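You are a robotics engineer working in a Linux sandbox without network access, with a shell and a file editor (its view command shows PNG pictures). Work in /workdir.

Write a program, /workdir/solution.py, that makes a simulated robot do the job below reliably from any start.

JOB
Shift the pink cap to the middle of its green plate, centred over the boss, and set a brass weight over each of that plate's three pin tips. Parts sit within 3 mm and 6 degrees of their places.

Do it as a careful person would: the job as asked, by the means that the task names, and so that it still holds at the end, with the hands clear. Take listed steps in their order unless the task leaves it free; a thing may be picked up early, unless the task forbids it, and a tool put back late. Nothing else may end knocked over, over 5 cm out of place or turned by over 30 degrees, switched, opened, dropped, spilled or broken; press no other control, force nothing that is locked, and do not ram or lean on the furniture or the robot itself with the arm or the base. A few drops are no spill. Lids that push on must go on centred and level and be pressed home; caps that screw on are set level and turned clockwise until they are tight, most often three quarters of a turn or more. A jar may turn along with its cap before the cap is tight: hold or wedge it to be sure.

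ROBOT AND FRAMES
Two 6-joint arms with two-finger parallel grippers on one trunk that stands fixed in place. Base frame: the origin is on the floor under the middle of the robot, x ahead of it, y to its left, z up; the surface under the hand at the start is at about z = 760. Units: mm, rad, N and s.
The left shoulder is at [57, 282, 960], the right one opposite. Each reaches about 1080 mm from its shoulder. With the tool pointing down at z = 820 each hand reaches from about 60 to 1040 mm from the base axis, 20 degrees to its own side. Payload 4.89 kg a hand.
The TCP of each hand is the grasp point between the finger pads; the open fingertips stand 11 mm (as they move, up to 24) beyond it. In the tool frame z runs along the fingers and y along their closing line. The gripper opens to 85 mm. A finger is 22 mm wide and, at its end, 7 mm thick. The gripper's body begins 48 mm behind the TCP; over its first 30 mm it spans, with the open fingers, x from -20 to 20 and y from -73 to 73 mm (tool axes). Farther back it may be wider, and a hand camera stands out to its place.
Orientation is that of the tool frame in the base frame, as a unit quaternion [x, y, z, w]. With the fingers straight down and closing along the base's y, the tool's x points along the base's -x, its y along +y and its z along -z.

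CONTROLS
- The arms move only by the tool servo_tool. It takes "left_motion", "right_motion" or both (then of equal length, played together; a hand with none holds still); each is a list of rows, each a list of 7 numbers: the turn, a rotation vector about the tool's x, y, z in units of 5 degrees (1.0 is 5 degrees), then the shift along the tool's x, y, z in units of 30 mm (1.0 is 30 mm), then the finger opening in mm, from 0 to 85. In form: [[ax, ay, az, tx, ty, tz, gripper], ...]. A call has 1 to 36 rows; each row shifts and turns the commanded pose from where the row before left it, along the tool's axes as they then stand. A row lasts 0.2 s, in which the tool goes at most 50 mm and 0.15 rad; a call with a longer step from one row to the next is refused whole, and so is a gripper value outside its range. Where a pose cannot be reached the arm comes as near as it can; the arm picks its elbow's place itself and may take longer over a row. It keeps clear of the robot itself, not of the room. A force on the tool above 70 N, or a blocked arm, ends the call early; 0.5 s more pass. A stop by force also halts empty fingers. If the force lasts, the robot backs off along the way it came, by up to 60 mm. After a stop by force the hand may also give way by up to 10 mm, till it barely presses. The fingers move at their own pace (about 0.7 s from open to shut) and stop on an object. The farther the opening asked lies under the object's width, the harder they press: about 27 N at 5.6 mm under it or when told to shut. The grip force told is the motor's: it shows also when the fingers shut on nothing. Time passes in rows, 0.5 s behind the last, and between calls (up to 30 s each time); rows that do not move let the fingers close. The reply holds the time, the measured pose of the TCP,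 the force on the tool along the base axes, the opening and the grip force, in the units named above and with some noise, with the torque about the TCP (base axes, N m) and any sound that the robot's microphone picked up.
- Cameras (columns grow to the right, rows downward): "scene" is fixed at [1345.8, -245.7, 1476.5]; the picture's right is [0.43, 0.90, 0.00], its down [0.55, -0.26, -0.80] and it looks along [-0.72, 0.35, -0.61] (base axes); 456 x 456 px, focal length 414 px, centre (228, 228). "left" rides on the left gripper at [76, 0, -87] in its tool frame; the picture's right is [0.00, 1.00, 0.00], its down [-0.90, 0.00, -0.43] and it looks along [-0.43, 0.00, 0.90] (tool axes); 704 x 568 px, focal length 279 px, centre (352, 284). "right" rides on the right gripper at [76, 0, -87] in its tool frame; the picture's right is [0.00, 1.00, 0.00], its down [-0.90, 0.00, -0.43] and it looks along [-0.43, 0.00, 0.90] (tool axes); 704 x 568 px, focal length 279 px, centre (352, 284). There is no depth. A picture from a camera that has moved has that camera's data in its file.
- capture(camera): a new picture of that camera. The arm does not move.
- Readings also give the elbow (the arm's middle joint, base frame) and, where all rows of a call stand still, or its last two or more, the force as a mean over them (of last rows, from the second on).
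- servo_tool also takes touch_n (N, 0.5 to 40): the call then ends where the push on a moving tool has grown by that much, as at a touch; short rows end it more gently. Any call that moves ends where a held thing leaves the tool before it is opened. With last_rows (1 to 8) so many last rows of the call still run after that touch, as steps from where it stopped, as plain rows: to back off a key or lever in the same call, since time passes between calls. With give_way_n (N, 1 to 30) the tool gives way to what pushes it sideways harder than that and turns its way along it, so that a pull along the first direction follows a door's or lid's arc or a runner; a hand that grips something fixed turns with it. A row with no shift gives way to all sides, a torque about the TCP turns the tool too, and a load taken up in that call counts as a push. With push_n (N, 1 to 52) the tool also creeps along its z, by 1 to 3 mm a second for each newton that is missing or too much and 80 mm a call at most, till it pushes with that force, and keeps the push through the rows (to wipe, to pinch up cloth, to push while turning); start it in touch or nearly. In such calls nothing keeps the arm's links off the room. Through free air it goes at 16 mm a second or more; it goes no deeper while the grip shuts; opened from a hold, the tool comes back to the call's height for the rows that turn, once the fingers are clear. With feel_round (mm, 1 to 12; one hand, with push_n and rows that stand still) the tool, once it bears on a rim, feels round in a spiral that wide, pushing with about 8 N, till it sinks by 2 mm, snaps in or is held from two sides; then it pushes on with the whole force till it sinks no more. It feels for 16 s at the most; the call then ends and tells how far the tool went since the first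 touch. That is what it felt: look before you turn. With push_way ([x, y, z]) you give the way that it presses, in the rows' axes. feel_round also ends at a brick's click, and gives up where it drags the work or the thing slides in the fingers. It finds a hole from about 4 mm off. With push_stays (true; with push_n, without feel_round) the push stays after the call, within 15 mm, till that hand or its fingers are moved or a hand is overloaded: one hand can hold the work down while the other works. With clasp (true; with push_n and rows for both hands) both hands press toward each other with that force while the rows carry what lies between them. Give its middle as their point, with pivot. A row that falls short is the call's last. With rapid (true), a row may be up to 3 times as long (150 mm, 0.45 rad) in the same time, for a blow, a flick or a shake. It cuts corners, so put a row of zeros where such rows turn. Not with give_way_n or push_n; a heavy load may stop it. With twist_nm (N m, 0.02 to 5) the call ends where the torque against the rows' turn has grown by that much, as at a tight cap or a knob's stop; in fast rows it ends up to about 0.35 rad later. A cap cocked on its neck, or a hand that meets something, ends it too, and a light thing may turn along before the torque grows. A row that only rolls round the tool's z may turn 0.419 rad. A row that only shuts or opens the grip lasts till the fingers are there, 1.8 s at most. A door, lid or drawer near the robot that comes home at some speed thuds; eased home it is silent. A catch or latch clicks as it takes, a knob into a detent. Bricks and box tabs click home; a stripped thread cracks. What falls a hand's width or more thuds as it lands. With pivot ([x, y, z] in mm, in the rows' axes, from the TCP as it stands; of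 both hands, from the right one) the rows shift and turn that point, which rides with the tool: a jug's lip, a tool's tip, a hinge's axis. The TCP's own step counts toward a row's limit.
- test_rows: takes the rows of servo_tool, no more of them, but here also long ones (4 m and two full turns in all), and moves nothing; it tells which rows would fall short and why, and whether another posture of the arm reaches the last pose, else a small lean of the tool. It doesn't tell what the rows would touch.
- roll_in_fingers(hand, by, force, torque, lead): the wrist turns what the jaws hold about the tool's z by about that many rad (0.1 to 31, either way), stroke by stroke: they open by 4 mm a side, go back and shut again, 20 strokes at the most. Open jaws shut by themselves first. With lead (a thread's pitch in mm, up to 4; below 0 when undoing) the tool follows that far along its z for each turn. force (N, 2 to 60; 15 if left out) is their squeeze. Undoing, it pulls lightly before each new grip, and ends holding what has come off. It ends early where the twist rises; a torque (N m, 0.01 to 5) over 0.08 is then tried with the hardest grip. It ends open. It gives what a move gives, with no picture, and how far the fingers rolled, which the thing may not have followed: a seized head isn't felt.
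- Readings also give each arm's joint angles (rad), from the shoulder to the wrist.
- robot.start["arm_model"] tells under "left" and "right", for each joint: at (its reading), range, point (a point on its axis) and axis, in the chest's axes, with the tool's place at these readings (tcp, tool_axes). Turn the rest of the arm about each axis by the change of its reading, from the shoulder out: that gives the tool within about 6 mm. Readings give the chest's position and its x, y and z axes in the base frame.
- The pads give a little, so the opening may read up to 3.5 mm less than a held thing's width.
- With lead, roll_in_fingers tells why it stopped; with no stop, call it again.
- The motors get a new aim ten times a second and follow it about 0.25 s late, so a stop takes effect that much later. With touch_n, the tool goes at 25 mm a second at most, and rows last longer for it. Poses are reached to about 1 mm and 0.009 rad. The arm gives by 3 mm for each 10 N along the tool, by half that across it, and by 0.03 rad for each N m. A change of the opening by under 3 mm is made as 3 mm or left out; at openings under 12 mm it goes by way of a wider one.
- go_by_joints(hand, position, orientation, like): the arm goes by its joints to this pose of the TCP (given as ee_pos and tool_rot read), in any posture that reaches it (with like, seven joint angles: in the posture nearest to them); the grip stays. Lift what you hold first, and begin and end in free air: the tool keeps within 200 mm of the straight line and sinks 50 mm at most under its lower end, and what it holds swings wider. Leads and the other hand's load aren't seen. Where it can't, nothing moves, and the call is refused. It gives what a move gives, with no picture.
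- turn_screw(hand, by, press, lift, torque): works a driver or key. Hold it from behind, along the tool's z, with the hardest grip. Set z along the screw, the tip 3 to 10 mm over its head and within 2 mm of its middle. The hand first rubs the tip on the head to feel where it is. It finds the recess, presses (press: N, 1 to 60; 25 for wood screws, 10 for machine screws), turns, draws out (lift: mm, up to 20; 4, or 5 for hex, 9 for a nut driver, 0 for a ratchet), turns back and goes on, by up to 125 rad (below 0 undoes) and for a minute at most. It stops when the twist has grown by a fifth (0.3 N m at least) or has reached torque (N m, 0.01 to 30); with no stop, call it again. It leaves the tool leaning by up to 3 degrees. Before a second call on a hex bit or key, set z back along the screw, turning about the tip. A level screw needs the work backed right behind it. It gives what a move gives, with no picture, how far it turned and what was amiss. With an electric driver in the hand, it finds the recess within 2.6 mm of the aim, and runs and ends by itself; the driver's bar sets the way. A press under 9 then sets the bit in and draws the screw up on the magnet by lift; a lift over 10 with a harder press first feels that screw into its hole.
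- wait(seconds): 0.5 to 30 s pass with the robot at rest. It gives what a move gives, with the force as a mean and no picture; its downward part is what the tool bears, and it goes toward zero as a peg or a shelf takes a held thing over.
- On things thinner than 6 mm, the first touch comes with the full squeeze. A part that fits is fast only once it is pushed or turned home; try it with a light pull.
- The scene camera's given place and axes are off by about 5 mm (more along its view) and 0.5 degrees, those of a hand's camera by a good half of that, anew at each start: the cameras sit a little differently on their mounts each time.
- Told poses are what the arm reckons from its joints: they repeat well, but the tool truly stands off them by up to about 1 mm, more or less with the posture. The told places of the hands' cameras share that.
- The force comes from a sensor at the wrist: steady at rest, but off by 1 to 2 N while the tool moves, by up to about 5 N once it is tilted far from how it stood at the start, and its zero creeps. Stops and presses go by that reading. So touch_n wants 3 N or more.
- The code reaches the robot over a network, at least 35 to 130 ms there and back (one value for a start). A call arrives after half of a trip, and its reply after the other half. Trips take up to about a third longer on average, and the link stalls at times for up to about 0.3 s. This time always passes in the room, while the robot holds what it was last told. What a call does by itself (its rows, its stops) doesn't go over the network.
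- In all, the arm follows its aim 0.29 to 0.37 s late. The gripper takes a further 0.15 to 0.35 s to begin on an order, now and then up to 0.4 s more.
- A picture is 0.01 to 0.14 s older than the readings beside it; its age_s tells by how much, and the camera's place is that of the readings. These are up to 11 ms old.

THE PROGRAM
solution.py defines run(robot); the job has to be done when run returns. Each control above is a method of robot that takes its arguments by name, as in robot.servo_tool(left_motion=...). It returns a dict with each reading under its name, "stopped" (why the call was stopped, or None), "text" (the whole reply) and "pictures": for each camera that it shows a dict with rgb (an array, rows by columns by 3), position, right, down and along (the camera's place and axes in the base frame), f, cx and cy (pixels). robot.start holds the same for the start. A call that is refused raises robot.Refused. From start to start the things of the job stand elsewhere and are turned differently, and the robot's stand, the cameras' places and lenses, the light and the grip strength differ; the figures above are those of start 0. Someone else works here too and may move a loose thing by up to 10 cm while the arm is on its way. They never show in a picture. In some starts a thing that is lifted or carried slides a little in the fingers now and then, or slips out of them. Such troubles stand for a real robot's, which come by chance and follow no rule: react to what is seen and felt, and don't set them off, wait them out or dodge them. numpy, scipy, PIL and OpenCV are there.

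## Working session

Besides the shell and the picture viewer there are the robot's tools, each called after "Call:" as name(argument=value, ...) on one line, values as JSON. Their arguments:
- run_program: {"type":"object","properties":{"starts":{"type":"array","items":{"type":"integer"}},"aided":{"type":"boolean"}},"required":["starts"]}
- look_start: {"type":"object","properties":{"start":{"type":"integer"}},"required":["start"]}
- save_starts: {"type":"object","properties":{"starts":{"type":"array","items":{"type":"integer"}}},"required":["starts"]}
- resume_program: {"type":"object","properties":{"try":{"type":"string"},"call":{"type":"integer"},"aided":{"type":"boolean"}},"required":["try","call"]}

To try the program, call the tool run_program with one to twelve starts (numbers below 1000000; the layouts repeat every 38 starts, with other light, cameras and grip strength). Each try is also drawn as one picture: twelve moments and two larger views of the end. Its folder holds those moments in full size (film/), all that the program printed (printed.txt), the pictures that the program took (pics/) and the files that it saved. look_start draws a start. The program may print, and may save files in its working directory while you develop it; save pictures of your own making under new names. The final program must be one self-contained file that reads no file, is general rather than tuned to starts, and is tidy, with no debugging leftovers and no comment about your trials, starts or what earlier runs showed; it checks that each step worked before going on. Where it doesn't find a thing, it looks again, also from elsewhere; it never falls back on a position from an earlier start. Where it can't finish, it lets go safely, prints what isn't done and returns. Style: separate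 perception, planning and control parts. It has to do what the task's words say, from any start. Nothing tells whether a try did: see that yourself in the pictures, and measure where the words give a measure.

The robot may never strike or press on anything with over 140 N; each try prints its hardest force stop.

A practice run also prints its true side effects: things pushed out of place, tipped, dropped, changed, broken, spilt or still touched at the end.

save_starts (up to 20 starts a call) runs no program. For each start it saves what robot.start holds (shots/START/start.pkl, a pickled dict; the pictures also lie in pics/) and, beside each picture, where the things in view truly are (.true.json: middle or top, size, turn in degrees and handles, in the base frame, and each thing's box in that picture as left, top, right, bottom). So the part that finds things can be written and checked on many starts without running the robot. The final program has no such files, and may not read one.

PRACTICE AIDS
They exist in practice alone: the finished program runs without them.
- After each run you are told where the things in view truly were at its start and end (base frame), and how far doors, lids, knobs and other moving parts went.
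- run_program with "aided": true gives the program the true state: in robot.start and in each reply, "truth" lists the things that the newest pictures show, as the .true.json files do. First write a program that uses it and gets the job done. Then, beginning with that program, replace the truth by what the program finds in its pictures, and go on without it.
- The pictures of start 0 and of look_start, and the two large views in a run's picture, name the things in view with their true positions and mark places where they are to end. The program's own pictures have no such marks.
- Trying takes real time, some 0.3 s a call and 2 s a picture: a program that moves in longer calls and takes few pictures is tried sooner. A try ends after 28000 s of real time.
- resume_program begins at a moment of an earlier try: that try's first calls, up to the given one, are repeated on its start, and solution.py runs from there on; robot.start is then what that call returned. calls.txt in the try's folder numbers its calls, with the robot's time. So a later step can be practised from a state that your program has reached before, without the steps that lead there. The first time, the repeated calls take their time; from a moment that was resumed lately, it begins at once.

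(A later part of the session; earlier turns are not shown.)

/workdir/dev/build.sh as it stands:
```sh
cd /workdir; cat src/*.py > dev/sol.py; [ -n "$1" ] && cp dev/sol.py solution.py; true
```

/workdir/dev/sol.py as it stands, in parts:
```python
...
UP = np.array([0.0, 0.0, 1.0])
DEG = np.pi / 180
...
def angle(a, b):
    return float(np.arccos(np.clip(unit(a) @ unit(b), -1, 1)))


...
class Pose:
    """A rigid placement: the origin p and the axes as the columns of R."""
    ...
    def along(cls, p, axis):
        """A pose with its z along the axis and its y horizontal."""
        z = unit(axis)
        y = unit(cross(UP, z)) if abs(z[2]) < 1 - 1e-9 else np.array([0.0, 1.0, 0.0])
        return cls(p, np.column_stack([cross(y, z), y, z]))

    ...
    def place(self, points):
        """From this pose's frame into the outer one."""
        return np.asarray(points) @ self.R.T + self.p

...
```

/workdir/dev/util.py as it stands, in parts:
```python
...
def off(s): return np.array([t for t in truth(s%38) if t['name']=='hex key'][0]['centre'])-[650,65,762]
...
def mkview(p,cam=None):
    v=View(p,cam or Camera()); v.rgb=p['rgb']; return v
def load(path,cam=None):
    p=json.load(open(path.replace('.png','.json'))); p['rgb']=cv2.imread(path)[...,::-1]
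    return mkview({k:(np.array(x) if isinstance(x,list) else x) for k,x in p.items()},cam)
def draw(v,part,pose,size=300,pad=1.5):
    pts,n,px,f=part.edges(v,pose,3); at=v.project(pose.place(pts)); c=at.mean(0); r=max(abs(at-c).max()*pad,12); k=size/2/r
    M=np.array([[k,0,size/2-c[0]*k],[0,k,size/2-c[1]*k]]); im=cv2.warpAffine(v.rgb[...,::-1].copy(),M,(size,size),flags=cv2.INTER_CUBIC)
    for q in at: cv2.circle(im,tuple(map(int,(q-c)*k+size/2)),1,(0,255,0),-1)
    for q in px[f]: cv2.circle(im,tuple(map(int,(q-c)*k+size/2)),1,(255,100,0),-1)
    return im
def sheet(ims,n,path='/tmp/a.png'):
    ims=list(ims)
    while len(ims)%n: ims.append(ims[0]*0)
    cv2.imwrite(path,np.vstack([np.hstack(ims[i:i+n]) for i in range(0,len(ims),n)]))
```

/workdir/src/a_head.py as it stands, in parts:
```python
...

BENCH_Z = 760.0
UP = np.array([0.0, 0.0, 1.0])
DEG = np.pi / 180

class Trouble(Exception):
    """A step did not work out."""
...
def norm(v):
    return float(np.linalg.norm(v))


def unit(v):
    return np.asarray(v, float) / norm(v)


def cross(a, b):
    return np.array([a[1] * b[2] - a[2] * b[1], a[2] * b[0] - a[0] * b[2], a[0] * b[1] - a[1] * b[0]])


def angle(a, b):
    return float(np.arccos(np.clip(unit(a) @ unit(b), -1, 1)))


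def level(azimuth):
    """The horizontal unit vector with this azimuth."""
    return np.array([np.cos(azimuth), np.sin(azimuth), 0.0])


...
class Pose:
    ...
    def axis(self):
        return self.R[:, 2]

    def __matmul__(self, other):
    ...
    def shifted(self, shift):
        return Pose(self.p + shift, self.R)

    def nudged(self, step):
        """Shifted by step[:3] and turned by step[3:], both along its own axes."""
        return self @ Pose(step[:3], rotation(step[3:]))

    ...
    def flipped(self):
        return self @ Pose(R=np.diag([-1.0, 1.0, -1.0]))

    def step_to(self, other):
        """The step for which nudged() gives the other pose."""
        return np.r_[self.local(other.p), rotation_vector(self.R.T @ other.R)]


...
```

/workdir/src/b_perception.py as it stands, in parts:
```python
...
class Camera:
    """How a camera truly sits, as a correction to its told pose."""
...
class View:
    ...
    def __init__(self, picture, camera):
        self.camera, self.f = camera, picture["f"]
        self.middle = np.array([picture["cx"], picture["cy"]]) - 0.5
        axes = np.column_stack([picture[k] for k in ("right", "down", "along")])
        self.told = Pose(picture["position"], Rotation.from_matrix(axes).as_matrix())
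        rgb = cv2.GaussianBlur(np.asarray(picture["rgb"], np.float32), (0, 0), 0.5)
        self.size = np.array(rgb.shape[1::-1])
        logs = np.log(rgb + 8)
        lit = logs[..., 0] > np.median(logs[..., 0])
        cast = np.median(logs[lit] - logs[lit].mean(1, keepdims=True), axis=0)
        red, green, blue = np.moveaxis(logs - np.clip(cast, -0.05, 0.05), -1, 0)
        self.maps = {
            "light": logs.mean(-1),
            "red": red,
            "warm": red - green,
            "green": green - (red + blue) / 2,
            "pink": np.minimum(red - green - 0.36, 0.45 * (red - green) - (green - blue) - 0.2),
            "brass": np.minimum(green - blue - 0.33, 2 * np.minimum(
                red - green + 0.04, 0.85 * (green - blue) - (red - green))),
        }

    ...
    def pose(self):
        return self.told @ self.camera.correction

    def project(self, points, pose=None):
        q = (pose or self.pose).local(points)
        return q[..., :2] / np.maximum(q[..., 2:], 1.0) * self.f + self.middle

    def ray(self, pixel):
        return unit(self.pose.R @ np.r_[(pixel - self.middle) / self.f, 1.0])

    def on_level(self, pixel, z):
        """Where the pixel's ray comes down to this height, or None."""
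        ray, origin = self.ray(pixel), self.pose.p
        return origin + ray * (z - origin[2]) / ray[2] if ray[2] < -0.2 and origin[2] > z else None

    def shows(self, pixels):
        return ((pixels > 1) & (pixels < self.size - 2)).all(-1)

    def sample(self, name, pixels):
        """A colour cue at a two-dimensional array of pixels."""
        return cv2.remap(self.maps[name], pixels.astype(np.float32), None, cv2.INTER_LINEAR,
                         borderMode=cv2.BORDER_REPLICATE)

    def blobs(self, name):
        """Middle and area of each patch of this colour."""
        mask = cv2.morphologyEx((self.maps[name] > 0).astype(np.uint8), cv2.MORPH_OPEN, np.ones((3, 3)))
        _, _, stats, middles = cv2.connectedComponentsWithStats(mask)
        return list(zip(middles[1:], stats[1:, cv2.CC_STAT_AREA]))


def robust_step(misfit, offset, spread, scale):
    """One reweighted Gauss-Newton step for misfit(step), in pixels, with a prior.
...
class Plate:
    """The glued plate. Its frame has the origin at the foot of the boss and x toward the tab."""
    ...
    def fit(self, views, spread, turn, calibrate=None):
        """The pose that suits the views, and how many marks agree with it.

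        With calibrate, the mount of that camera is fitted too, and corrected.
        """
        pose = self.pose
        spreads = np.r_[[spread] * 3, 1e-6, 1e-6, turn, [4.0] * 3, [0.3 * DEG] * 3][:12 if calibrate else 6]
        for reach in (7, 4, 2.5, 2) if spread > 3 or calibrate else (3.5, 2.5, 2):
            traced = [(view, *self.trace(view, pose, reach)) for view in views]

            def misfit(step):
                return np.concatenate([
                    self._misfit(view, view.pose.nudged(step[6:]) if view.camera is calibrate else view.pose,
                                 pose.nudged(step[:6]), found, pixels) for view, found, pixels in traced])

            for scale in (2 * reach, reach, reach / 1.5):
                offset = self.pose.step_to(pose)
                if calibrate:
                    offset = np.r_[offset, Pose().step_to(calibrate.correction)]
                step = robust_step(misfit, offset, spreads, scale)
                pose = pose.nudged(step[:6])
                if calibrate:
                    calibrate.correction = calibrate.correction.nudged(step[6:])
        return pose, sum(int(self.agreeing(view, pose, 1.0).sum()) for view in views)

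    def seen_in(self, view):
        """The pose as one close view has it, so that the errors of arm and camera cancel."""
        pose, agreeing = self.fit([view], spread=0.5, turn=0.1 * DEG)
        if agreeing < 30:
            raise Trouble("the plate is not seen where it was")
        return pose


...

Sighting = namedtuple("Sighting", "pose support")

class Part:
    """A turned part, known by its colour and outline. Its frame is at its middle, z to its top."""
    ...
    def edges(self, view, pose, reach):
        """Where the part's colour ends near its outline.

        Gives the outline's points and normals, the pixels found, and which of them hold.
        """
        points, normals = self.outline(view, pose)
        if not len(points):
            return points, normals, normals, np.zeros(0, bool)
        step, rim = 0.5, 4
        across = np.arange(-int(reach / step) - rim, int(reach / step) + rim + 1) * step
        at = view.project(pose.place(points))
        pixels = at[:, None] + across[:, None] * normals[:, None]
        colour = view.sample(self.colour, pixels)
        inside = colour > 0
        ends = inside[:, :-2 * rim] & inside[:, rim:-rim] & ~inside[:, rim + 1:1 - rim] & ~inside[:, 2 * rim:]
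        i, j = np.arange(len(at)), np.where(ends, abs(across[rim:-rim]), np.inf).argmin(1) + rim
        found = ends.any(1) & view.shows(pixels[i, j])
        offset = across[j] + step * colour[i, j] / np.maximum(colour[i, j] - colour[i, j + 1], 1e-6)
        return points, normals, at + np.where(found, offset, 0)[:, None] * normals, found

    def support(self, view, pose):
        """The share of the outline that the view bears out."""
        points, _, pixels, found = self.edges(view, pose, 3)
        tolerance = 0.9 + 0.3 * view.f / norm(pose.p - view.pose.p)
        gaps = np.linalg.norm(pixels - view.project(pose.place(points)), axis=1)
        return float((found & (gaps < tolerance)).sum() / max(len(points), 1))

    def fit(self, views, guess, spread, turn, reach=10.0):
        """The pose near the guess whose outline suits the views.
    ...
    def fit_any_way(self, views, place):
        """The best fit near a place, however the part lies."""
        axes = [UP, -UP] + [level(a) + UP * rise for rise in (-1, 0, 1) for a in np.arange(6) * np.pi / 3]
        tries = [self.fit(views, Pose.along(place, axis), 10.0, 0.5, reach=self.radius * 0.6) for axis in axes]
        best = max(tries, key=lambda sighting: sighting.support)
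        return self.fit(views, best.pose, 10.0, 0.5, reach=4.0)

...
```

View /tmp/a.png

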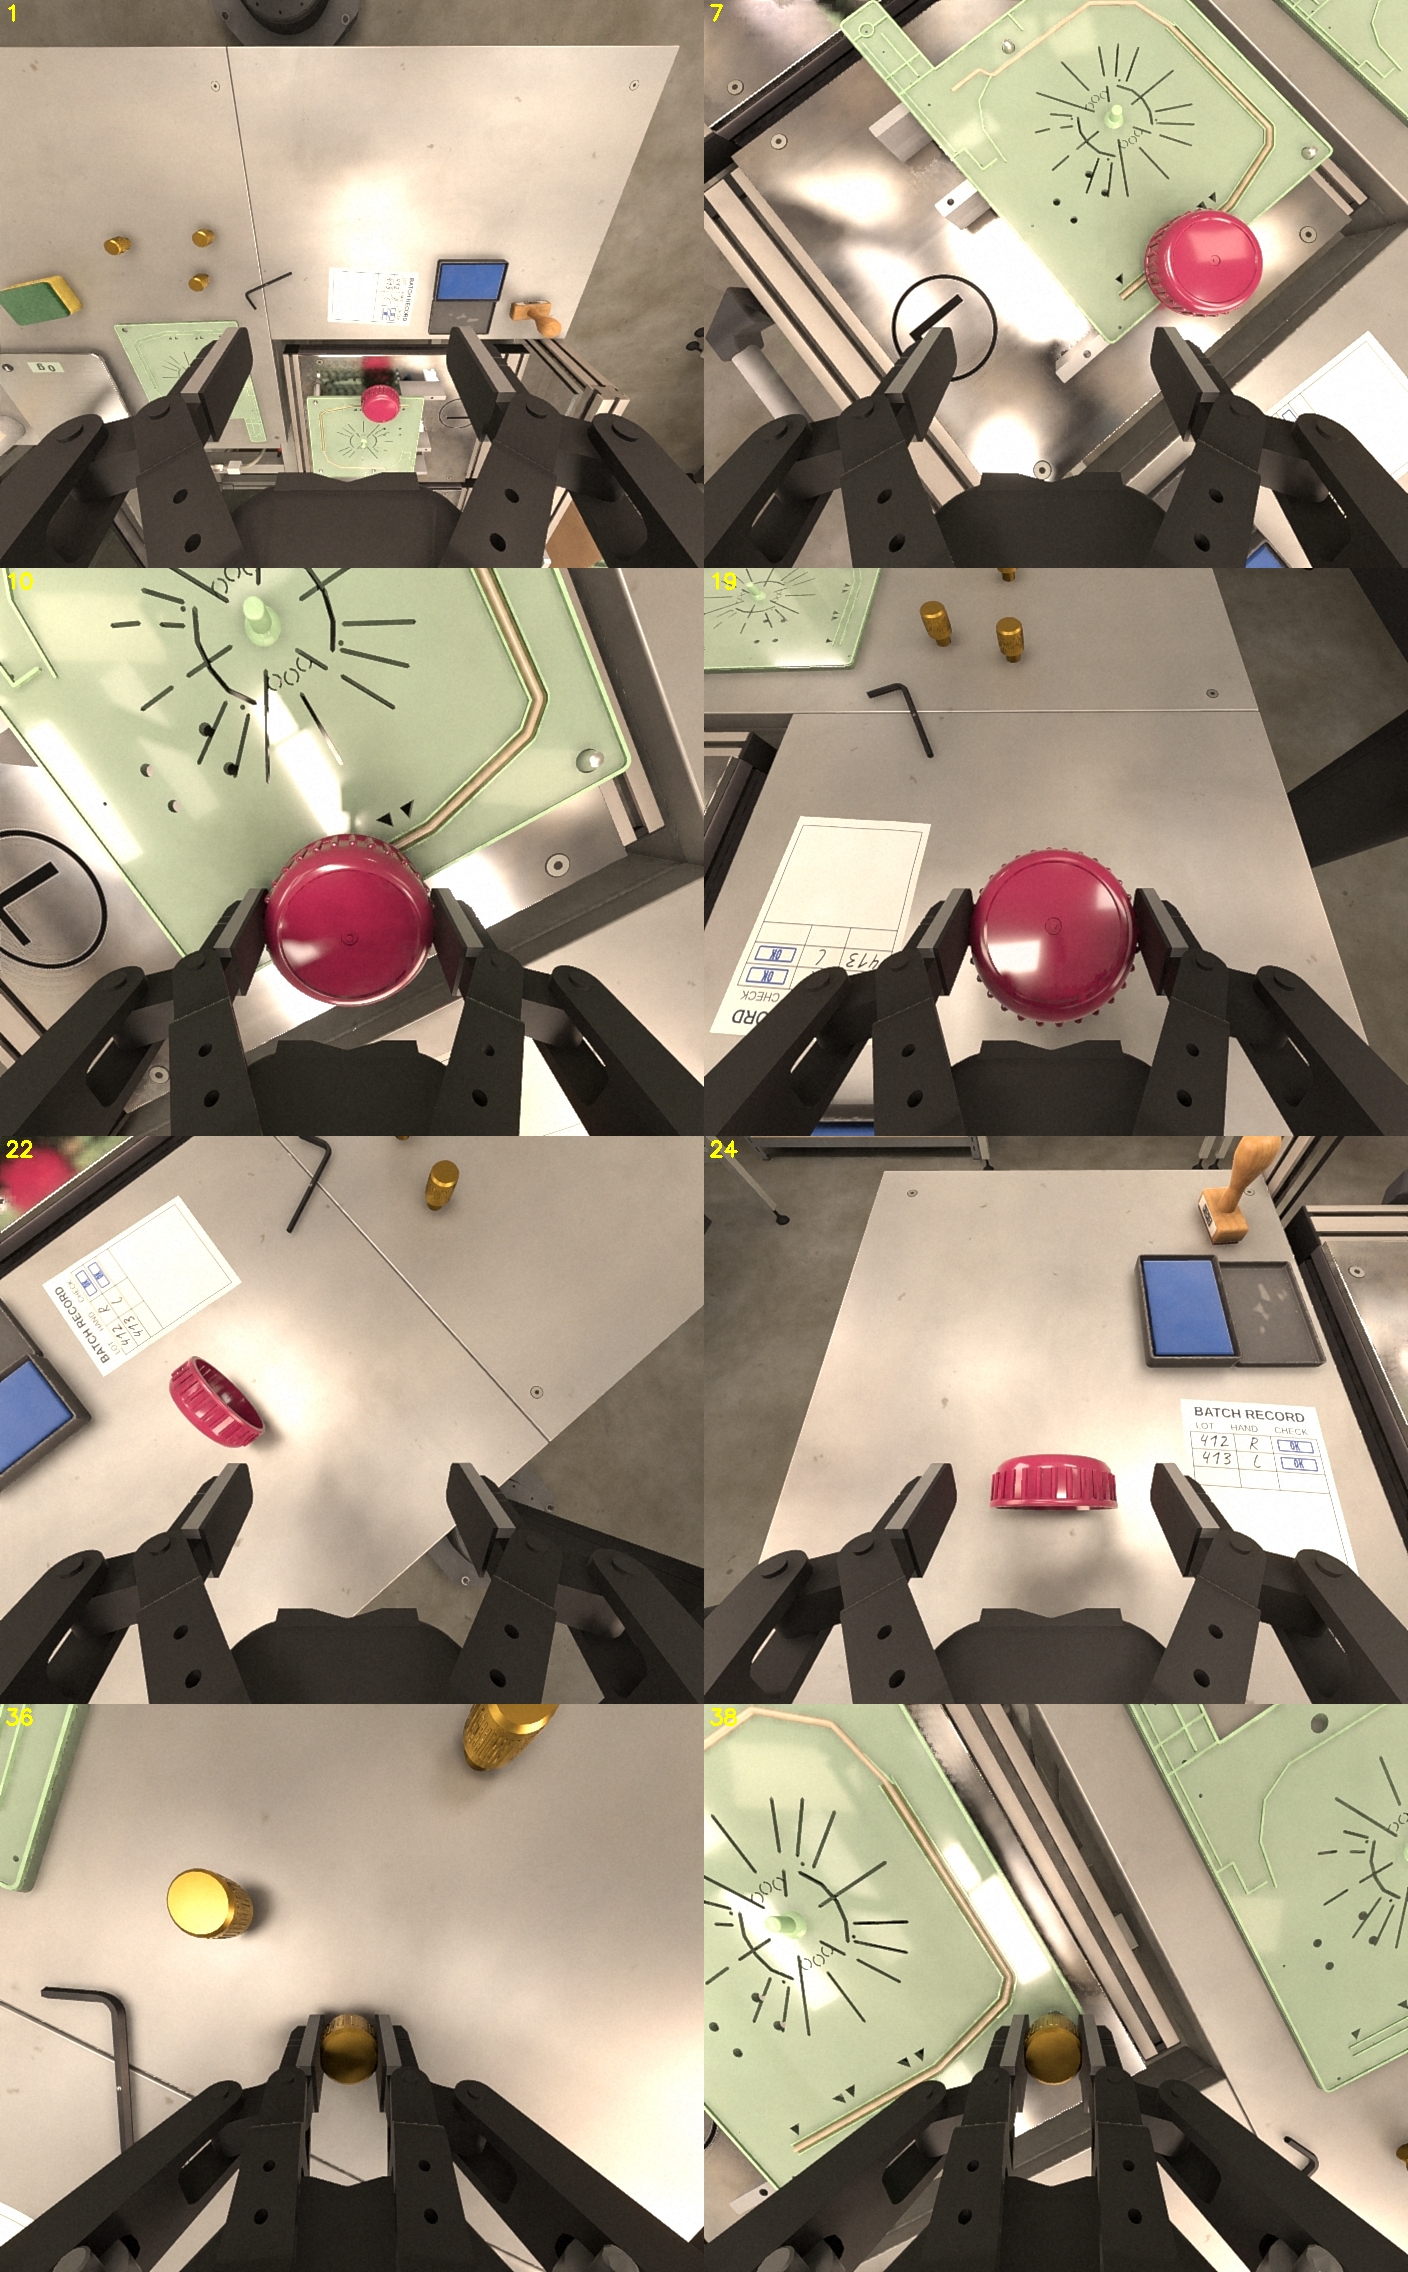

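```bash
cd /workdir; python - <<'E'
s=open('src/b_perception.py').read()
old=s[s.index("        step, rim = 0.5, 4\n"):s.index("    def support(self")]
new='''        step, rim = 0.5, 5
        across = np.arange(-int(reach / step) - rim, int(reach / step) + rim + 1) * step
        at = view.project(pose.place(points))
        pixels = at[:, None] + across[:, None] * normals[:, None]
        inside = view.sample(self.colour, pixels) > 0
        ends = inside[:, :-2 * rim] & inside[:, rim:-rim] & ~inside[:, rim + 1:1 - rim] & ~inside[:, 2 * rim:]
        i, j = np.arange(len(at)), np.where(ends, abs(across[rim:-rim]), np.inf).argmin(1) + rim
        found = ends.any(1) & view.shows(pixels[i, j])
        ramp = view.sample("rgb", pixels[i[:, None], j[:, None] + np.arange(-rim, rim + 1)])
        ramp -= ramp[:, -2:].mean(1, keepdims=True)
        contrast = ramp[:, :2].mean(1, keepdims=True)
        cover = np.clip((ramp * contrast).sum(2) / ((contrast ** 2).sum(2) + 1e-6), 0, 1)
        offset = across[j] + step * (cover.sum(1) - rim - 0.5)
        return points, normals, at + np.where(found, offset, 0)[:, None] * normals, found

'''
s=s.replace(old,new)
s=s.replace('''            "red": red,
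''','''            "rgb": rgb,
''').replace('np.minimum(red - green - 0.36, 0.45 * (red - green) - (green - blue) - 0.2)','np.minimum(red - green - 0.26, 0.45 * (red - green) - (green - blue) - 0.08)')
open('src/b_perception.py','w').write(s)
E
sh dev/build.sh; cd dev; cat > data.py <<'E'
from util import *
def L(r,i,cam=None):
    d=pickle.load(open(f'/workdir/runs/{r}/cap_{i}.pkl','rb')); v=mkview(list(d['pictures'].values())[0],cam); v.d=d; v.i=i; return v
def calibrated(r,n,cal,s):
    cam=Camera(); V={i:L(r,i,cam) for i in range(1,n+1)}
    pl=Plate(Pose(np.array([981.5,224.5,802])+off(s))); pl.pose=pl.fit([V[i] for i in cal],8,3*DEG,calibrate=cam)[0]
    return V,pl
V,pl=calibrated('007_start24',49,(2,3,4,5),24)
V36,p36=calibrated('005_start36',14,range(1,15),36); V37,p37=calibrated('005_start37',14,range(1,15),37)
capsets=[([V[i] for i in (6,7,8,9,2,3)],(910,254,816),(0.03,0,1)),([V[i] for i in (13,14,15,16,17)],(560,251,773),UP),([V[i] for i in (21,22,23,24,25)],(567,241,796),(0,1,0)),
 ([V[i] for i in (29,30,31)],(561,249,773),-UP),([V36[i] for i in (1,2,3,4,7,11)],(797,42,773),-UP),([V37[i] for i in (1,2,3,4,7,11)],(813,-5,773),-UP)]
wsets=[([V[i] for i in (32,33,34,35,19,22,40,41)[:6]],(602,-21,775),UP),([V[i] for i in (32,33,34,35,36,40,41,42,43)],(675,-45,775),UP),([V[i] for i in (32,33,34,40,41,42,43)],(614,-154,775),UP)]
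E
cat > t7.py <<'E'
from data import *
from scipy.optimize import least_squares
print(pl.pose.p-off(24),V[1].camera.correction.p)
def capm(q): return Part('cap','pink',[[(-13.0,q[0]),(-11,q[1]),(q[2],q[1]),(11.5,q[3]),(13.0,q[4])]])
def wm(q): return Part('w','brass',[[(q[0],q[1]-1),(q[0]+1,q[1]),(q[2]-1.3,q[1]),(q[2],q[3])],[(-15,q[4]),(q[0],q[4])]])
for mk,q,sets in ((capm,np.array([35,36,5,33.5,31.]),capsets),(wm,np.array([-8,12,15,10.7,8.]),wsets)):
    poses=[Pose.along(p,a) for _,p,a in sets]
    for it in range(6):
        M=mk(q); poses=[M.fit(vs,Pose.along(p,a),[3,3,3] if abs(a[2])<.5 else [3,3,.3],.003,reach=3).pose for vs,p,a in sets]
        obs=[(v,P,*M.edges(v,P,3)) for (vs,_,_),P in zip(sets,poses) for v in vs]
        def res(q):
            m=mk(q); out=[]
            for v,P,pts,n,px,f in obs:
                if f.sum()==0: continue
                # support function along each normal, per piece
                proj=[v.project(P.place(pc)) for pc in m.pieces]
                sup=np.array([(a@n[f].T).max(0) for a in proj]); sup0=np.array([(v.project(P.place(pc))@n[f].T).max(0) for pc in M.pieces])
                own=abs(sup0-(v.project(P.place(pts[f]))*n[f]).sum(1)).argmin(0)
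                out.append(sup[own,np.arange(f.sum())]-(px[f]*n[f]).sum(1))
            return np.concatenate(out)
        r=least_squares(res,q,loss='cauchy',f_scale=.7,diff_step=1e-3); q=r.x
    print(q,np.median(abs(r.fun))); M=mk(q)
    ims=[]
    for (vs,p,a),P in zip(sets,poses):
        print(P.p-p,[round(M.support(v,P),2) for v in vs])
        for sel in (vs,vs[:2],vs[1:3]):
            b=M.fit_any_way(sel,np.array(p)+[3,4,2.]); print('    ',b.pose.p-P.p,round(angle(b.pose.axis,a)/DEG,1),round(b.support,2))
        ims+=[draw(v,M,P,250,1.25) for v in vs[:3]]
    sheet(ims,6,f'/tmp/a{M.name}.png')
cv2.imwrite('/tmp/a.png',np.vstack([cv2.imread('/tmp/acap.png'),cv2.imread('/tmp/aw.png')]))
E
python t7.py
```

```text
[980.21 222.62 802.6 ] [ 1.75  0.9  -0.03]
[34.79 36.72 -3.55 33.   30.16] 0.5513945901698207
[-1.36 -1.78 -0.53] [0.64, 0.81, 0.85, 0.65, 0.67, 0.74]
     [-0.69  0.03  0.09] 5.7 0.78
     [-0.6  -0.36  0.11] 4.5 0.76
     [-0.64 -0.31  0.39] 7.9 0.84
[-2.08 -1.71 -0.5 ] [0.92, 0.93, 0.86, 0.69, 0.72]
     [-0.    0.16  0.04] 1.3 0.83
     [  0.22   1.64 -10.11] 161.8 0.92
     [-0.31  0.03 -0.02] 5.0 0.91
[-1.05 -1.9   1.18] [0.33, 0.68, 0.64, 0.76, 0.73]
     [-0.24 -0.11  0.95] 1.2 0.74
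     [-0.94 -0.26  0.  ] 1.8 0.63
     [-0.29 -0.23  0.69] 1.1 0.76
[-1.89 -1.47  1.15] [0.6, 0.6, 0.69]
     [0.03 0.53 0.79] 2.9 0.74
     [-0.03  1.11  0.42] 2.6 0.74
     [-0.26 -0.19  0.84] 1.8 0.74
[-0.11 -0.72  1.09] [0.94, 0.76, 0.88, 0.78, 0.82, 0.85]
     [0.   0.32 0.54] 1.0 0.88
     [0.03 0.42 0.59] 1.2 0.87
     [0.05 0.41 0.42] 0.4 0.87
[-0.05  0.89  1.07] [0.94, 0.86, 0.86, 0.78, 0.83, 0.93]
     [0.   0.26 0.33] 0.2 0.9
     [-0.   0.5  0.5] 0.8 0.89
     [-0.07  0.2   0.13] 0.6 0.87
[-5.45 11.87 15.52 10.8   7.12] 0.4718809301308511
[-1.73 -1.12  0.34] [0.25, 0.99, 0.62, 0.67, 1.0, 0.71]
     [0.   0.62 0.33] 5.1 0.86
     [ 0.34  0.46 10.98] 177.3 0.64
     [ 0.11 -0.27  0.28] 0.3 0.81
[-1.22 -1.09  0.92] [0.41, 0.91, 0.49, 0.96, 0.92, 0.33, 0.93, 0.85, 0.64]
     [-0.18  0.1   0.08] 1.1 0.86
     [-0.81  0.96  0.18] 3.0 0.89
     [0.45 0.2  8.65] 176.9 0.74
[-1.34 -1.81  0.58] [0.69, 0.96, 0.97, 0.68, 0.85, 0.93, 0.96]
     [ 0.06 -0.02  0.02] 1.6 0.94
     [ 0.13  0.07 -0.57] 3.0 0.91
     [ 0.13  0.01 -0.33] 0.7 0.97
```

View /tmp/a.png

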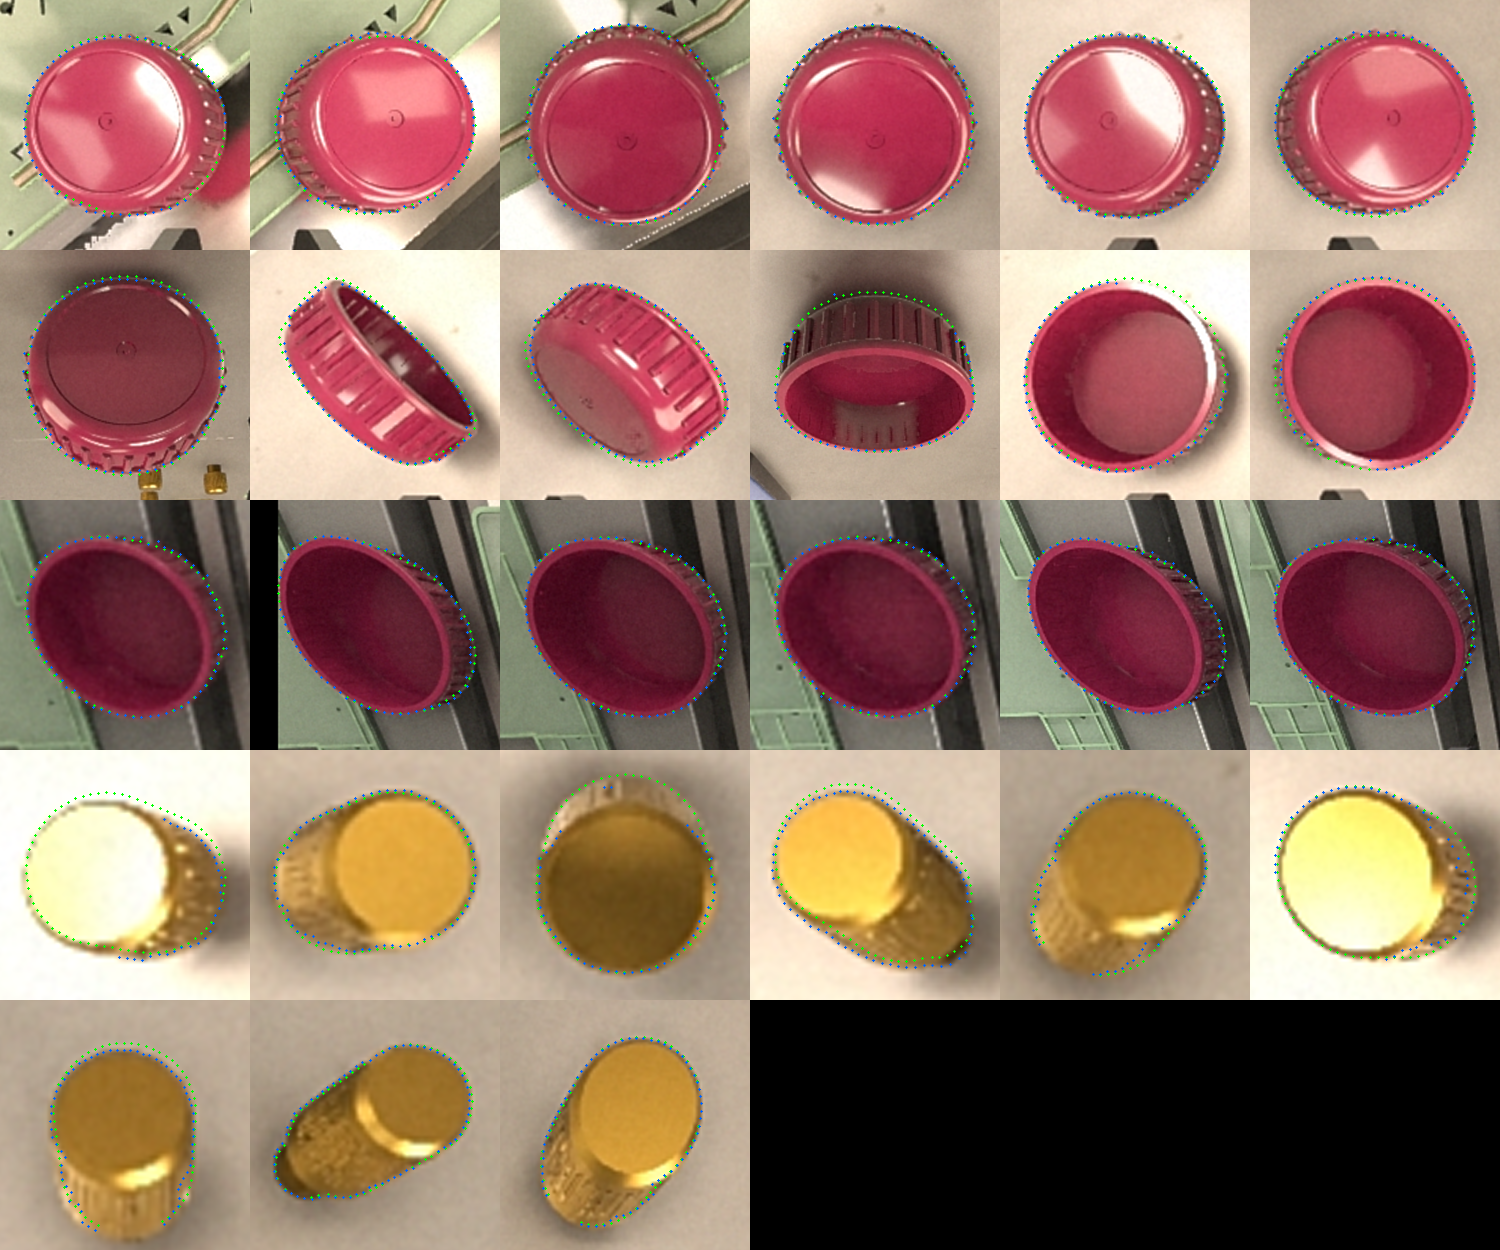

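```bash
cd /workdir; python - <<'E'
s=open('src/a_head.py').read()
s=s.replace("    return np.array([np.cos(azimuth), np.sin(azimuth), 0.0])","    return np.stack([np.cos(azimuth), np.sin(azimuth), 0.0 * azimuth], -1)")
s=s.replace("BENCH_Z = 760.0\n","BENCH_Z = 760.0\nDRAWER_Z = BENCH_Z - 10.0\n")
s=s.replace("        return self.R[:, 2]\n","        return self.R[..., 2]\n")
s=s.replace('''def angle(a, b):''','''def apart(a, b):
    """The horizontal distance between two places."""
    return norm((a - b)[:2])


def angle(a, b):''')
open('src/a_head.py','w').write(s)

s=open('src/b_perception.py').read()
s=s[:s.index('Sighting = namedtuple')]
s=s.replace("green - blue - 0.33","green - blue - 0.3")
s=s.replace('''    def seen_in(self, view):
        """The pose as one close view has it, so that the errors of arm and camera cancel."""
        pose, agreeing = self.fit([view], spread=0.5, turn=0.1 * DEG)
        if agreeing < 30:
            raise Trouble("the plate is not seen where it was")
        return pose
''','''    def seen_in(self, view):
        """The pose as one close view has it, so that the errors of arm and camera cancel."""
        pose, agreeing = self.fit([view], spread=0.5, turn=0.1 * DEG)
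        return pose if agreeing >= 40 else self.pose
''')
s=s.replace("spreads = np.r_[[spread] * 3, 1e-6,","spreads = np.r_[spread, spread, spread if len(views) == 1 else 1.0, 1e-6,")
s=s.replace('''1e-6, 1e-6, turn, [4.0] * 3, [0.3 * DEG] * 3][:12 if calibrate else 6]''','''1e-6, 1e-6, turn]
        if calibrate:
            spreads = np.r_[spreads, [4.0] * 3, [0.3 * DEG] * 3]''')
s+='''Sighting = namedtuple("Sighting", "pose score")


class Part:
    """A turned part, known by its colour and outline. Its frame is at its middle, z to its top."""

    FLOORS = (BENCH_Z, Plate.HEIGHT, DRAWER_Z)

    def __init__(self, name, colour, pieces, flank, opening):
        """Each piece is convex and given as rings (z, radius); the flank is the span of z to grip."""
        self.name, self.colour, self.flank, self.opening = name, colour, flank, opening
        circle = level(np.arange(40) * np.pi / 20)
        self.pieces = [np.concatenate([circle * r + UP * z for z, r in rings]) for rings in pieces]
        self.points = np.concatenate(self.pieces)
        self.radius, self.half_height = self.points[:, 0].max(), self.points[:, 2].max()

    def foot(self, pose):
        """The height of its lowest point."""
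        return pose.place(self.points)[:, 2].min()

    def resting(self, place, axis, floor):
        pose = Pose.along(place, axis)
        return pose.shifted(UP * (floor - self.foot(pose)))

    def outline(self, view, pose, count=72):
        """Points of the part that lie on its outline in the view, and the outline's normals."""
        flat = [view.project(pose.place(piece)).astype(np.float32) for piece in self.pieces]
        orders = [cv2.convexHull(pixels, returnPoints=False).ravel() for pixels in flat]
        hulls = [pixels[order] for pixels, order in zip(flat, orders)]
        spacing = max(cv2.arcLength(hull, True) for hull in hulls) / count
        points, normals = [], []
        for piece, order, hull in zip(self.pieces, orders, hulls):
            sides = np.roll(hull, -1, 0) - hull
            lengths = np.linalg.norm(sides, axis=1) + 1e-9
            ends = np.cumsum(lengths)
            at = np.arange(0, ends[-1], spacing + 1e-6)
            k = np.searchsorted(ends, at)
            share = (1 - (ends[k] - at) / lengths[k])[:, None]
            pixels = hull[k] + sides[k] * share
            free = np.array([all(other is hull or cv2.pointPolygonTest(other, pixel, True) < -0.5
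                                 for other in hulls) for pixel in pixels.tolist()])
            points.append((piece[order[k]] * (1 - share) + piece[np.roll(order, -1)[k]] * share)[free])
            normals.append((sides[k, ::-1] * [1, -1] / lengths[k, None])[free])
        return np.concatenate(points), np.concatenate(normals)

    def edges(self, view, pixels, normals, reach):
        """How far along each normal the part's colour ends; NaN where it doesn't within reach."""
        if not len(pixels):
            return np.zeros(0)
        step, rim = 0.5, 5
        across = np.arange(-int(reach / step) - rim, int(reach / step) + rim + 1) * step
        lines = pixels[:, None] + across[:, None] * normals[:, None]
        inside = view.sample(self.colour, lines) > 0
        ends = inside[:, :-2 * rim] & inside[:, rim:-rim] & ~inside[:, rim + 1:1 - rim] & ~inside[:, 2 * rim:]
        i, j = np.arange(len(lines)), np.where(ends, abs(across[rim:-rim]), np.inf).argmin(1) + rim
        ramp = view.sample("rgb", lines[i[:, None], j[:, None] + np.arange(-rim, rim + 1)])
        ramp -= ramp[:, -2:].mean(1, keepdims=True)
        contrast = ramp[:, :2].mean(1, keepdims=True)
        cover = np.clip((ramp * contrast).sum(2) / ((contrast ** 2).sum(2) + 1e-6), 0, 1)
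        gaps = across[j] + step * (cover.sum(1) - rim - 0.5)
        return np.where(ends.any(1) & view.shows(lines[i, j]), gaps, np.nan)

    def support(self, view, pose):
        """How well the view bears out the outline, from 0 to 1."""
        points, normals = self.outline(view, pose)
        gaps = self.edges(view, view.project(pose.place(points)), normals, 4)
        tolerance = 0.9 + 0.4 * view.f / norm(pose.p - view.pose.p)
        return float(np.nansum(np.exp(-0.5 * (gaps / tolerance) ** 2)) / max(len(gaps), 1))

    def fit(self, views, guess, spread, turn, reach=5.0):
        """The pose near the guess whose outline suits the views, with its support.

        Spread and turn tell how far the guess may be off, along and about its own axes;
        reach is how far from its outline an edge is sought.
        """
        pose, spreads = guess, np.r_[np.broadcast_to(spread, 3), np.broadcast_to(turn, 2), 0.0] + 1e-6
        for share in (1, 1, 0.6, 0.4, 0.25, 0.15, 0.1):
            traced, scales = [], []
            for view in views:
                span = max(reach * share * view.f / norm(pose.p - view.pose.p), 2.5)
                points, normals = self.outline(view, pose)
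                pixels = view.project(pose.place(points))
                gaps = self.edges(view, pixels, normals, span)
                found = np.isfinite(gaps)
                wanted = (pixels * normals).sum(1) + gaps
                traced.append((view, view.pose, points[found], normals[found], wanted[found]))
                scales += [0.7 * span] * found.sum()

            def misfit(step):
                moved = pose.nudged(step)
                return np.concatenate([(view.project(moved.place(points), eye) * normals).sum(1) - wanted
                                       for view, eye, points, normals, wanted in traced])

            for _ in range(2):
                pose = pose.nudged(robust_step(misfit, guess.step_to(pose), spreads, np.array(scales)))
        supports = sorted(self.support(view, pose) for view in views)
        return Sighting(pose, float(np.mean(supports[len(supports) // 3:])))

    def fit_resting(self, views, guess, reach=5.0):
        """A fit in which the part keeps the guess's height and tilt."""
        if abs(guess.axis[2]) > 0.5:
            return self.fit(views, guess, (10.0, 10.0, 0.2), 0.002, reach)
        return self.fit(views, Pose.along(guess.p, guess.axis), (0.2, 10.0, 10.0), (0.5, 0.002), reach)

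    def likeness(self, views, pose):
        """What the inside of the outline says for this pose, to be added to its support."""
        return 0.0

    def identify(self, views, place):
        """How the part near a place lies. Resting on a known floor counts as likelier."""
        def judged(sighting, bonus=0.0):
            return Sighting(sighting.pose, sighting.score + bonus + self.likeness(views, sighting.pose))

        reach = 0.7 * self.radius
        axes = [UP, -UP] + [level(a) + UP * rise for rise in (-1, 0, 1) for a in np.arange(6) * np.pi / 3]
        rough = max((self.fit(views, Pose.along(place, axis), 10.0, 0.5, reach) for axis in axes),
                    key=lambda sighting: sighting.score).pose
        options = [judged(self.fit(views, pose, 10.0, 0.5)) for pose in (rough, rough.flipped())]
        sideways = level(np.arctan2(rough.axis[1], rough.axis[0]))
        for floor in self.FLOORS:
            for axis, bonus in (UP, 0.1), (-UP, 0.06), (sideways, 0.06), (-sideways, 0.06):
                guess = self.resting(rough.p, axis, floor)
                if abs(guess.p[2] - rough.p[2]) < 16:
                    options.append(judged(self.fit_resting(views, guess, reach), bonus))
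        return max(options, key=lambda sighting: sighting.score)

    def places(self, views):
        """Where the views show a patch of the part's colour and size, the best agreed first."""
        heights = np.arange(DRAWER_Z + 10, Plate.HEIGHT + 45, 4.0)
        patches = [[pixel for pixel, area in view.blobs(self.colour) if self._has_size(view, pixel, area)]
                   for view in views]
        rays = [(view.pose.p, np.array([view.ray(pixel) for pixel in pixels]))
                for view, pixels in zip(views, patches) if pixels]

        def agreement(place):
            misses = [np.linalg.norm(np.cross(ways, place - eye), axis=1).min() for eye, ways in rays]
            return sum(1 / (1 + (miss / self.radius) ** 2) for miss in misses) - 5e-4 * abs(place[2] - BENCH_Z - 15)

        ranked = sorted((max((view.on_level(pixel, z) for z in heights), key=agreement)
                         for view, pixels in zip(views, patches) for pixel in pixels), key=agreement, reverse=True)
        places = []
        for place in ranked:
            if all(apart(place, other) > 1.6 * self.radius for other in places):
                places.append(place)
        return places

    def _has_size(self, view, pixel, area):
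        place = view.on_level(pixel, BENCH_Z + 30)
        if place is None:
            return False
        return 0.2 < area / cv2.contourArea(cv2.convexHull(view.project(place + self.points).astype(np.float32))) < 2.6

    def fills(self, view, pose):
        """The share of the part's picture that has its colour or is lost in glare."""
        pixels = view.project(pose.place(np.stack([self.points * share for share in (0.3, 0.55, 0.8)])))
        return float(((view.sample(self.colour, pixels) > -0.05) | (view.sample("rgb", pixels).min(-1) > 190)).mean())

    def has_shifted(self, earlier, pose, later):
        """Whether a part that was at this pose looks shifted in a later view from the same hand."""
        points, normals = self.outline(earlier, pose)
        pixels = earlier.project(pose.place(points))
        before, after = (self.edges(view, pixels, normals, 3) for view in (earlier, later))
        telling = np.isfinite(before) & (abs(normals[:, 1]) > 0.5)
        return (abs(after - before)[telling] < 0.8).sum() <= 0.4 * telling.sum()


class Cap(Part):
    """The cap. Seen from its open end, the rim is brighter than the hollow within."""

    def likeness(self, views, pose):
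        circle = level(np.arange(48) * np.pi / 24)
        rings = np.stack([circle * r - UP * self.half_height for r in (33.6, 29.5)])
        contrasts = []
        for view in views:
            if unit(pose.p - view.pose.p) @ pose.axis > 0.3:
                rim, hollow = np.log(view.sample("rgb", view.project(pose.place(rings)))[..., 0] + 8)
                contrasts.append(np.median(rim - hollow))
        return float(np.clip(np.mean(contrasts) - 0.12, -0.15, 0.15)) if contrasts else 0.0


CAP = Cap("cap", "pink", flank=(-11.0, 4.0), opening=85.0,
          pieces=[[(-13.0, 34.8), (-11.0, 36.4), (2.0, 36.2), (8.5, 34.6), (11.5, 33.0), (13.0, 30.2)]])
WEIGHT = Part("weight", "brass", flank=(-4.5, 13.5), opening=46.0,
              pieces=[[(-6.0, 11.0), (-5.0, 11.9), (13.7, 11.9), (15.0, 10.8)], [(-15.0, 7.2), (-6.0, 7.2)]])


def is_bare(view, spot, half_size=(50.0, 130.0)):
    """Whether the view shows plain, empty bench all round a spot."""
    xs, ys = (np.arange(-half, half + 1, 2.0) for half in half_size)
    pixels = view.project(spot + np.stack(np.meshgrid(xs, ys, [0.0]), -1)[:, :, 0])
    light = cv2.medianBlur(view.sample("light", pixels), 5)
    steps = cv2.morphologyEx(light, cv2.MORPH_GRADIENT, np.ones((3, 3)))
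    return bool(view.shows(pixels).all() and (steps > 0.15).sum() < 12)


'''
open('src/b_perception.py','w').write(s)

s=open('dev/util.py').read()
s=s.replace("pts,n,px,f=part.edges(v,pose,3); at=v.project(pose.place(pts));","pts,n=part.outline(v,pose); at=v.project(pose.place(pts)); g=part.edges(v,at,n,3); f=np.isfinite(g); px=at+n*g[:,None];")
open('dev/util.py','w').write(s)
E
sh dev/build.sh; cd dev; cat > t8.py <<'E'
from data import *
import itertools
for M,sets in ((CAP,capsets),(WEIGHT,wsets)):
    for vs,p,a in sets:
        P=M.fit_resting(vs,Pose.along(p,a)).pose
        print(M.name,p,a,P.p-p,[round(M.support(v,P),2) for v in vs],[round(M.fills(v,P),2) for v in vs], round(M.likeness(vs,P),2), round(M.likeness(vs,M.fit_resting(vs,P.flipped()).pose),2), round(M.likeness(vs,M.fit(vs,P.flipped(),10,.5).pose),2))
        for sel in (vs[:2],vs[1:3],vs[:3]):
            t=time.time(); pls=M.places(sel); q=min(pls,key=lambda x:apart(x,P.p))
            b=M.identify(sel,q); print('    ',len(pls),q-P.p,b.pose.p-P.p,round(angle(b.pose.axis,a)/DEG,1),round(b.score,2),round(time.time()-t,1))
print('shift',[M.has_shifted(V[a],M.fit_resting([V[a]],Pose.along(p,ax)).pose,V[b]) for M,a,b,p,ax in [(CAP,10,11,(909,252,816),UP),(CAP,10,12,(909,252,816),UP),(CAP,18,20,(559,249,773),UP),(WEIGHT,36,37,(600,-22,775),UP),(WEIGHT,36,38,(600,-22,775),UP),(WEIGHT,44,46,(674,-46,775),UP),(WEIGHT,44,43,(674,-46,775),UP)]])
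for x in (400,450,500,550,600,650): print(x,[int(is_bare(V[1],np.array([x,y,760.]))) for y in range(-300,501,50)])
E
python t8.py
```

```text
cap (910, 254, 816) (0.03, 0, 1) [-1.33 -1.92 -0.56] [0.61, 0.87, 0.84, 0.69, 0.66, 0.79] [1.0, 1.0, 1.0, 0.99, 1.0, 1.0] 0.0 -0.15 -0.15
     1 [-4.14  1.43 -3.44] [-0.3   0.11 -0.2 ] 1.7 0.86 0.4
     1 [-0.13 -0.29  0.56] [-0.07 -0.25 -0.3 ] 1.7 0.97 0.4
     1 [-1.17  0.33 -3.44] [-0.21  0.   -0.26] 1.7 0.95 0.5
cap (560, 251, 773) [0. 0. 1.] [-1.99 -1.73 -0.9 ] [0.88, 0.86, 0.9, 0.72, 0.68] [0.99, 0.99, 1.0, 0.99, 0.99] 0.0 -0.11 -0.15
     2 [-1.23  4.41 -0.1 ] [-0.17 -0.05  0.41] 0.0 0.96 0.4
     2 [1.17 0.26 3.9 ] [-0.01  0.2   0.48] 0.0 0.98 0.4
     2 [1.17 0.26 3.9 ] [ 0.07 -0.04  0.3 ] 0.0 0.99 0.6
cap (567, 241, 796) (0, 1, 0) [-1.02 -1.86  0.77] [0.62, 0.76, 0.6, 0.83, 0.73] [1.0, 0.99, 1.0, 1.0, 1.0] 0.0 -0.03 -0.06
     2 [0.26 1.37 3.23] [-0.59 -0.73  0.09] 2.2 0.77 0.4
     2 [-1.42  0.19  7.23] [-0.52 -0.66  0.2 ] 0.6 0.82 0.4
     2 [-1.42  0.19  7.23] [-0.3  -1.06  0.07] 0.6 0.91 0.6
cap (561, 249, 773) [-0. -0. -1.] [-1.67  0.03  0.42] [0.62, 0.71, 0.3] [1.0, 1.0, 1.0] 0.15 0.0 0.0
     2 [ 5.11  6.15 -5.42] [-0.23 -0.33  1.09] 2.3 0.94 0.4
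     2 [ 0.53 -0.55 14.58] [-0.14 -0.8   2.21] 3.1 0.8 0.4
     2 [-1.01 -4.04  6.58] [-0.23  0.1   0.57] 0.3 0.92 0.6
cap (797, 42, 773) [-0. -0. -1.] [-0.2  -1.03  0.88] [0.87, 0.77, 0.85, 0.81, 0.8, 0.84] [1.0, 1.0, 1.0, 1.0, 1.0, 1.0] 0.14 0.0 0.0
     1 [-1.97  0.81  6.12] [-0.   -0.35 -0.57] 0.0 0.97 0.4
     1 [-2.14 -2.9   2.12] [ 0.11 -0.25 -0.3 ] 0.0 0.96 0.4
     1 [-2.14 -2.9   2.12] [ 0.11 -0.16 -0.25] 0.0 1.03 0.5
cap (813, -5, 773) [-0. -0. -1.] [-0.05  0.58  0.91] [0.88, 0.86, 0.83, 0.77, 0.85, 0.85] [1.0, 1.0, 1.0, 1.0, 1.0, 1.0] 0.15 0.0 0.0
     1 [-3.09  0.24  6.09] [-0.01 -0.49 -0.66] 0.0 1.05 0.3
     1 [-2.94 -3.23  2.09] [-0.01 -0.37 -0.38] 0.1 1.04 0.4
     1 [-1.62 -2.92  2.09] [ 0.04 -0.27 -0.32] 0.0 1.08 0.6
weight (602, -21, 775) [0. 0. 1.] [-1.8  -1.07  0.56] [0.33, 0.92, 0.66, 0.8, 0.91, 0.81] [0.97, 1.0, 1.0, 1.0, 1.0, 1.0] 0.0 0.0 0.0
     4 [-5.15 -1.92 -3.56] [-0.05 -0.65 -0.41] 0.0 0.71 0.5
     4 [0.41 0.4  8.44] [ 0.02 -0.37 -0.21] 0.0 0.89 0.5
     4 [-5.15 -1.92 -3.56] [-0.04 -0.25 -0.17] 0.0 0.89 0.7
weight (675, -45, 775) [0. 0. 1.] [-1.15 -1.09  1.09] [0.62, 0.93, 0.62, 0.93, 0.93, 0.42, 0.92, 0.87, 0.7] [1.0, 1.0, 0.94, 1.0, 1.0, 0.85, 1.0, 1.0, 1.0] 0.0 0.0 0.0
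     4 [-0.17  1.21  7.91] [-0.05  0.91 -0.73] 0.0 0.94 0.5
     4 [ 0.8  -3.91 -4.09] [ 0.45  0.05 -0.81] 0.0 0.87 0.5
     4 [ 0.38 -0.91  3.91] [ 0.32  0.55 -0.75] 0.0 0.92 0.7
weight (614, -154, 775) [0. 0. 1.] [-1.38 -1.99  0.62] [0.77, 0.93, 0.94, 0.74, 0.84, 0.84, 0.89] [1.0, 1.0, 1.0, 1.0, 1.0, 1.0, 1.0] 0.0 0.0 0.0
     4 [0.22 0.7  4.38] [ 0.16  0.3  -0.41] 0.0 0.99 0.5
     4 [-0.36 -3.52  0.38] [ 0.05 -0.24 -0.51] 0.0 1.04 0.5
     4 [0.25 0.16 4.38] [ 0.07  0.08 -0.32] 0.0 1.03 0.7
shift [np.False_, np.False_, np.True_, np.False_, np.False_, np.True_, np.False_]
400 [0, 0, 0, 0, 0, 0, 0, 0, 0, 0, 0, 0, 0, 0, 0, 0, 0]
450 [0, 0, 0, 0, 1, 1, 1, 1, 1, 1, 1, 1, 1, 1, 1, 1, 0]
500 [0, 0, 0, 0, 1, 1, 1, 1, 1, 1, 1, 1, 1, 1, 1, 1, 0]
550 [0, 0, 0, 0, 0, 0, 0, 0, 0, 1, 1, 1, 1, 1, 1, 1, 0]
600 [0, 0, 0, 0, 0, 0, 0, 0, 0, 1, 1, 0, 0, 0, 0, 0, 0]
650 [0, 0, 0, 0, 0, 0, 0, 0, 0, 0, 0, 0, 0, 0, 0, 0, 0]
```

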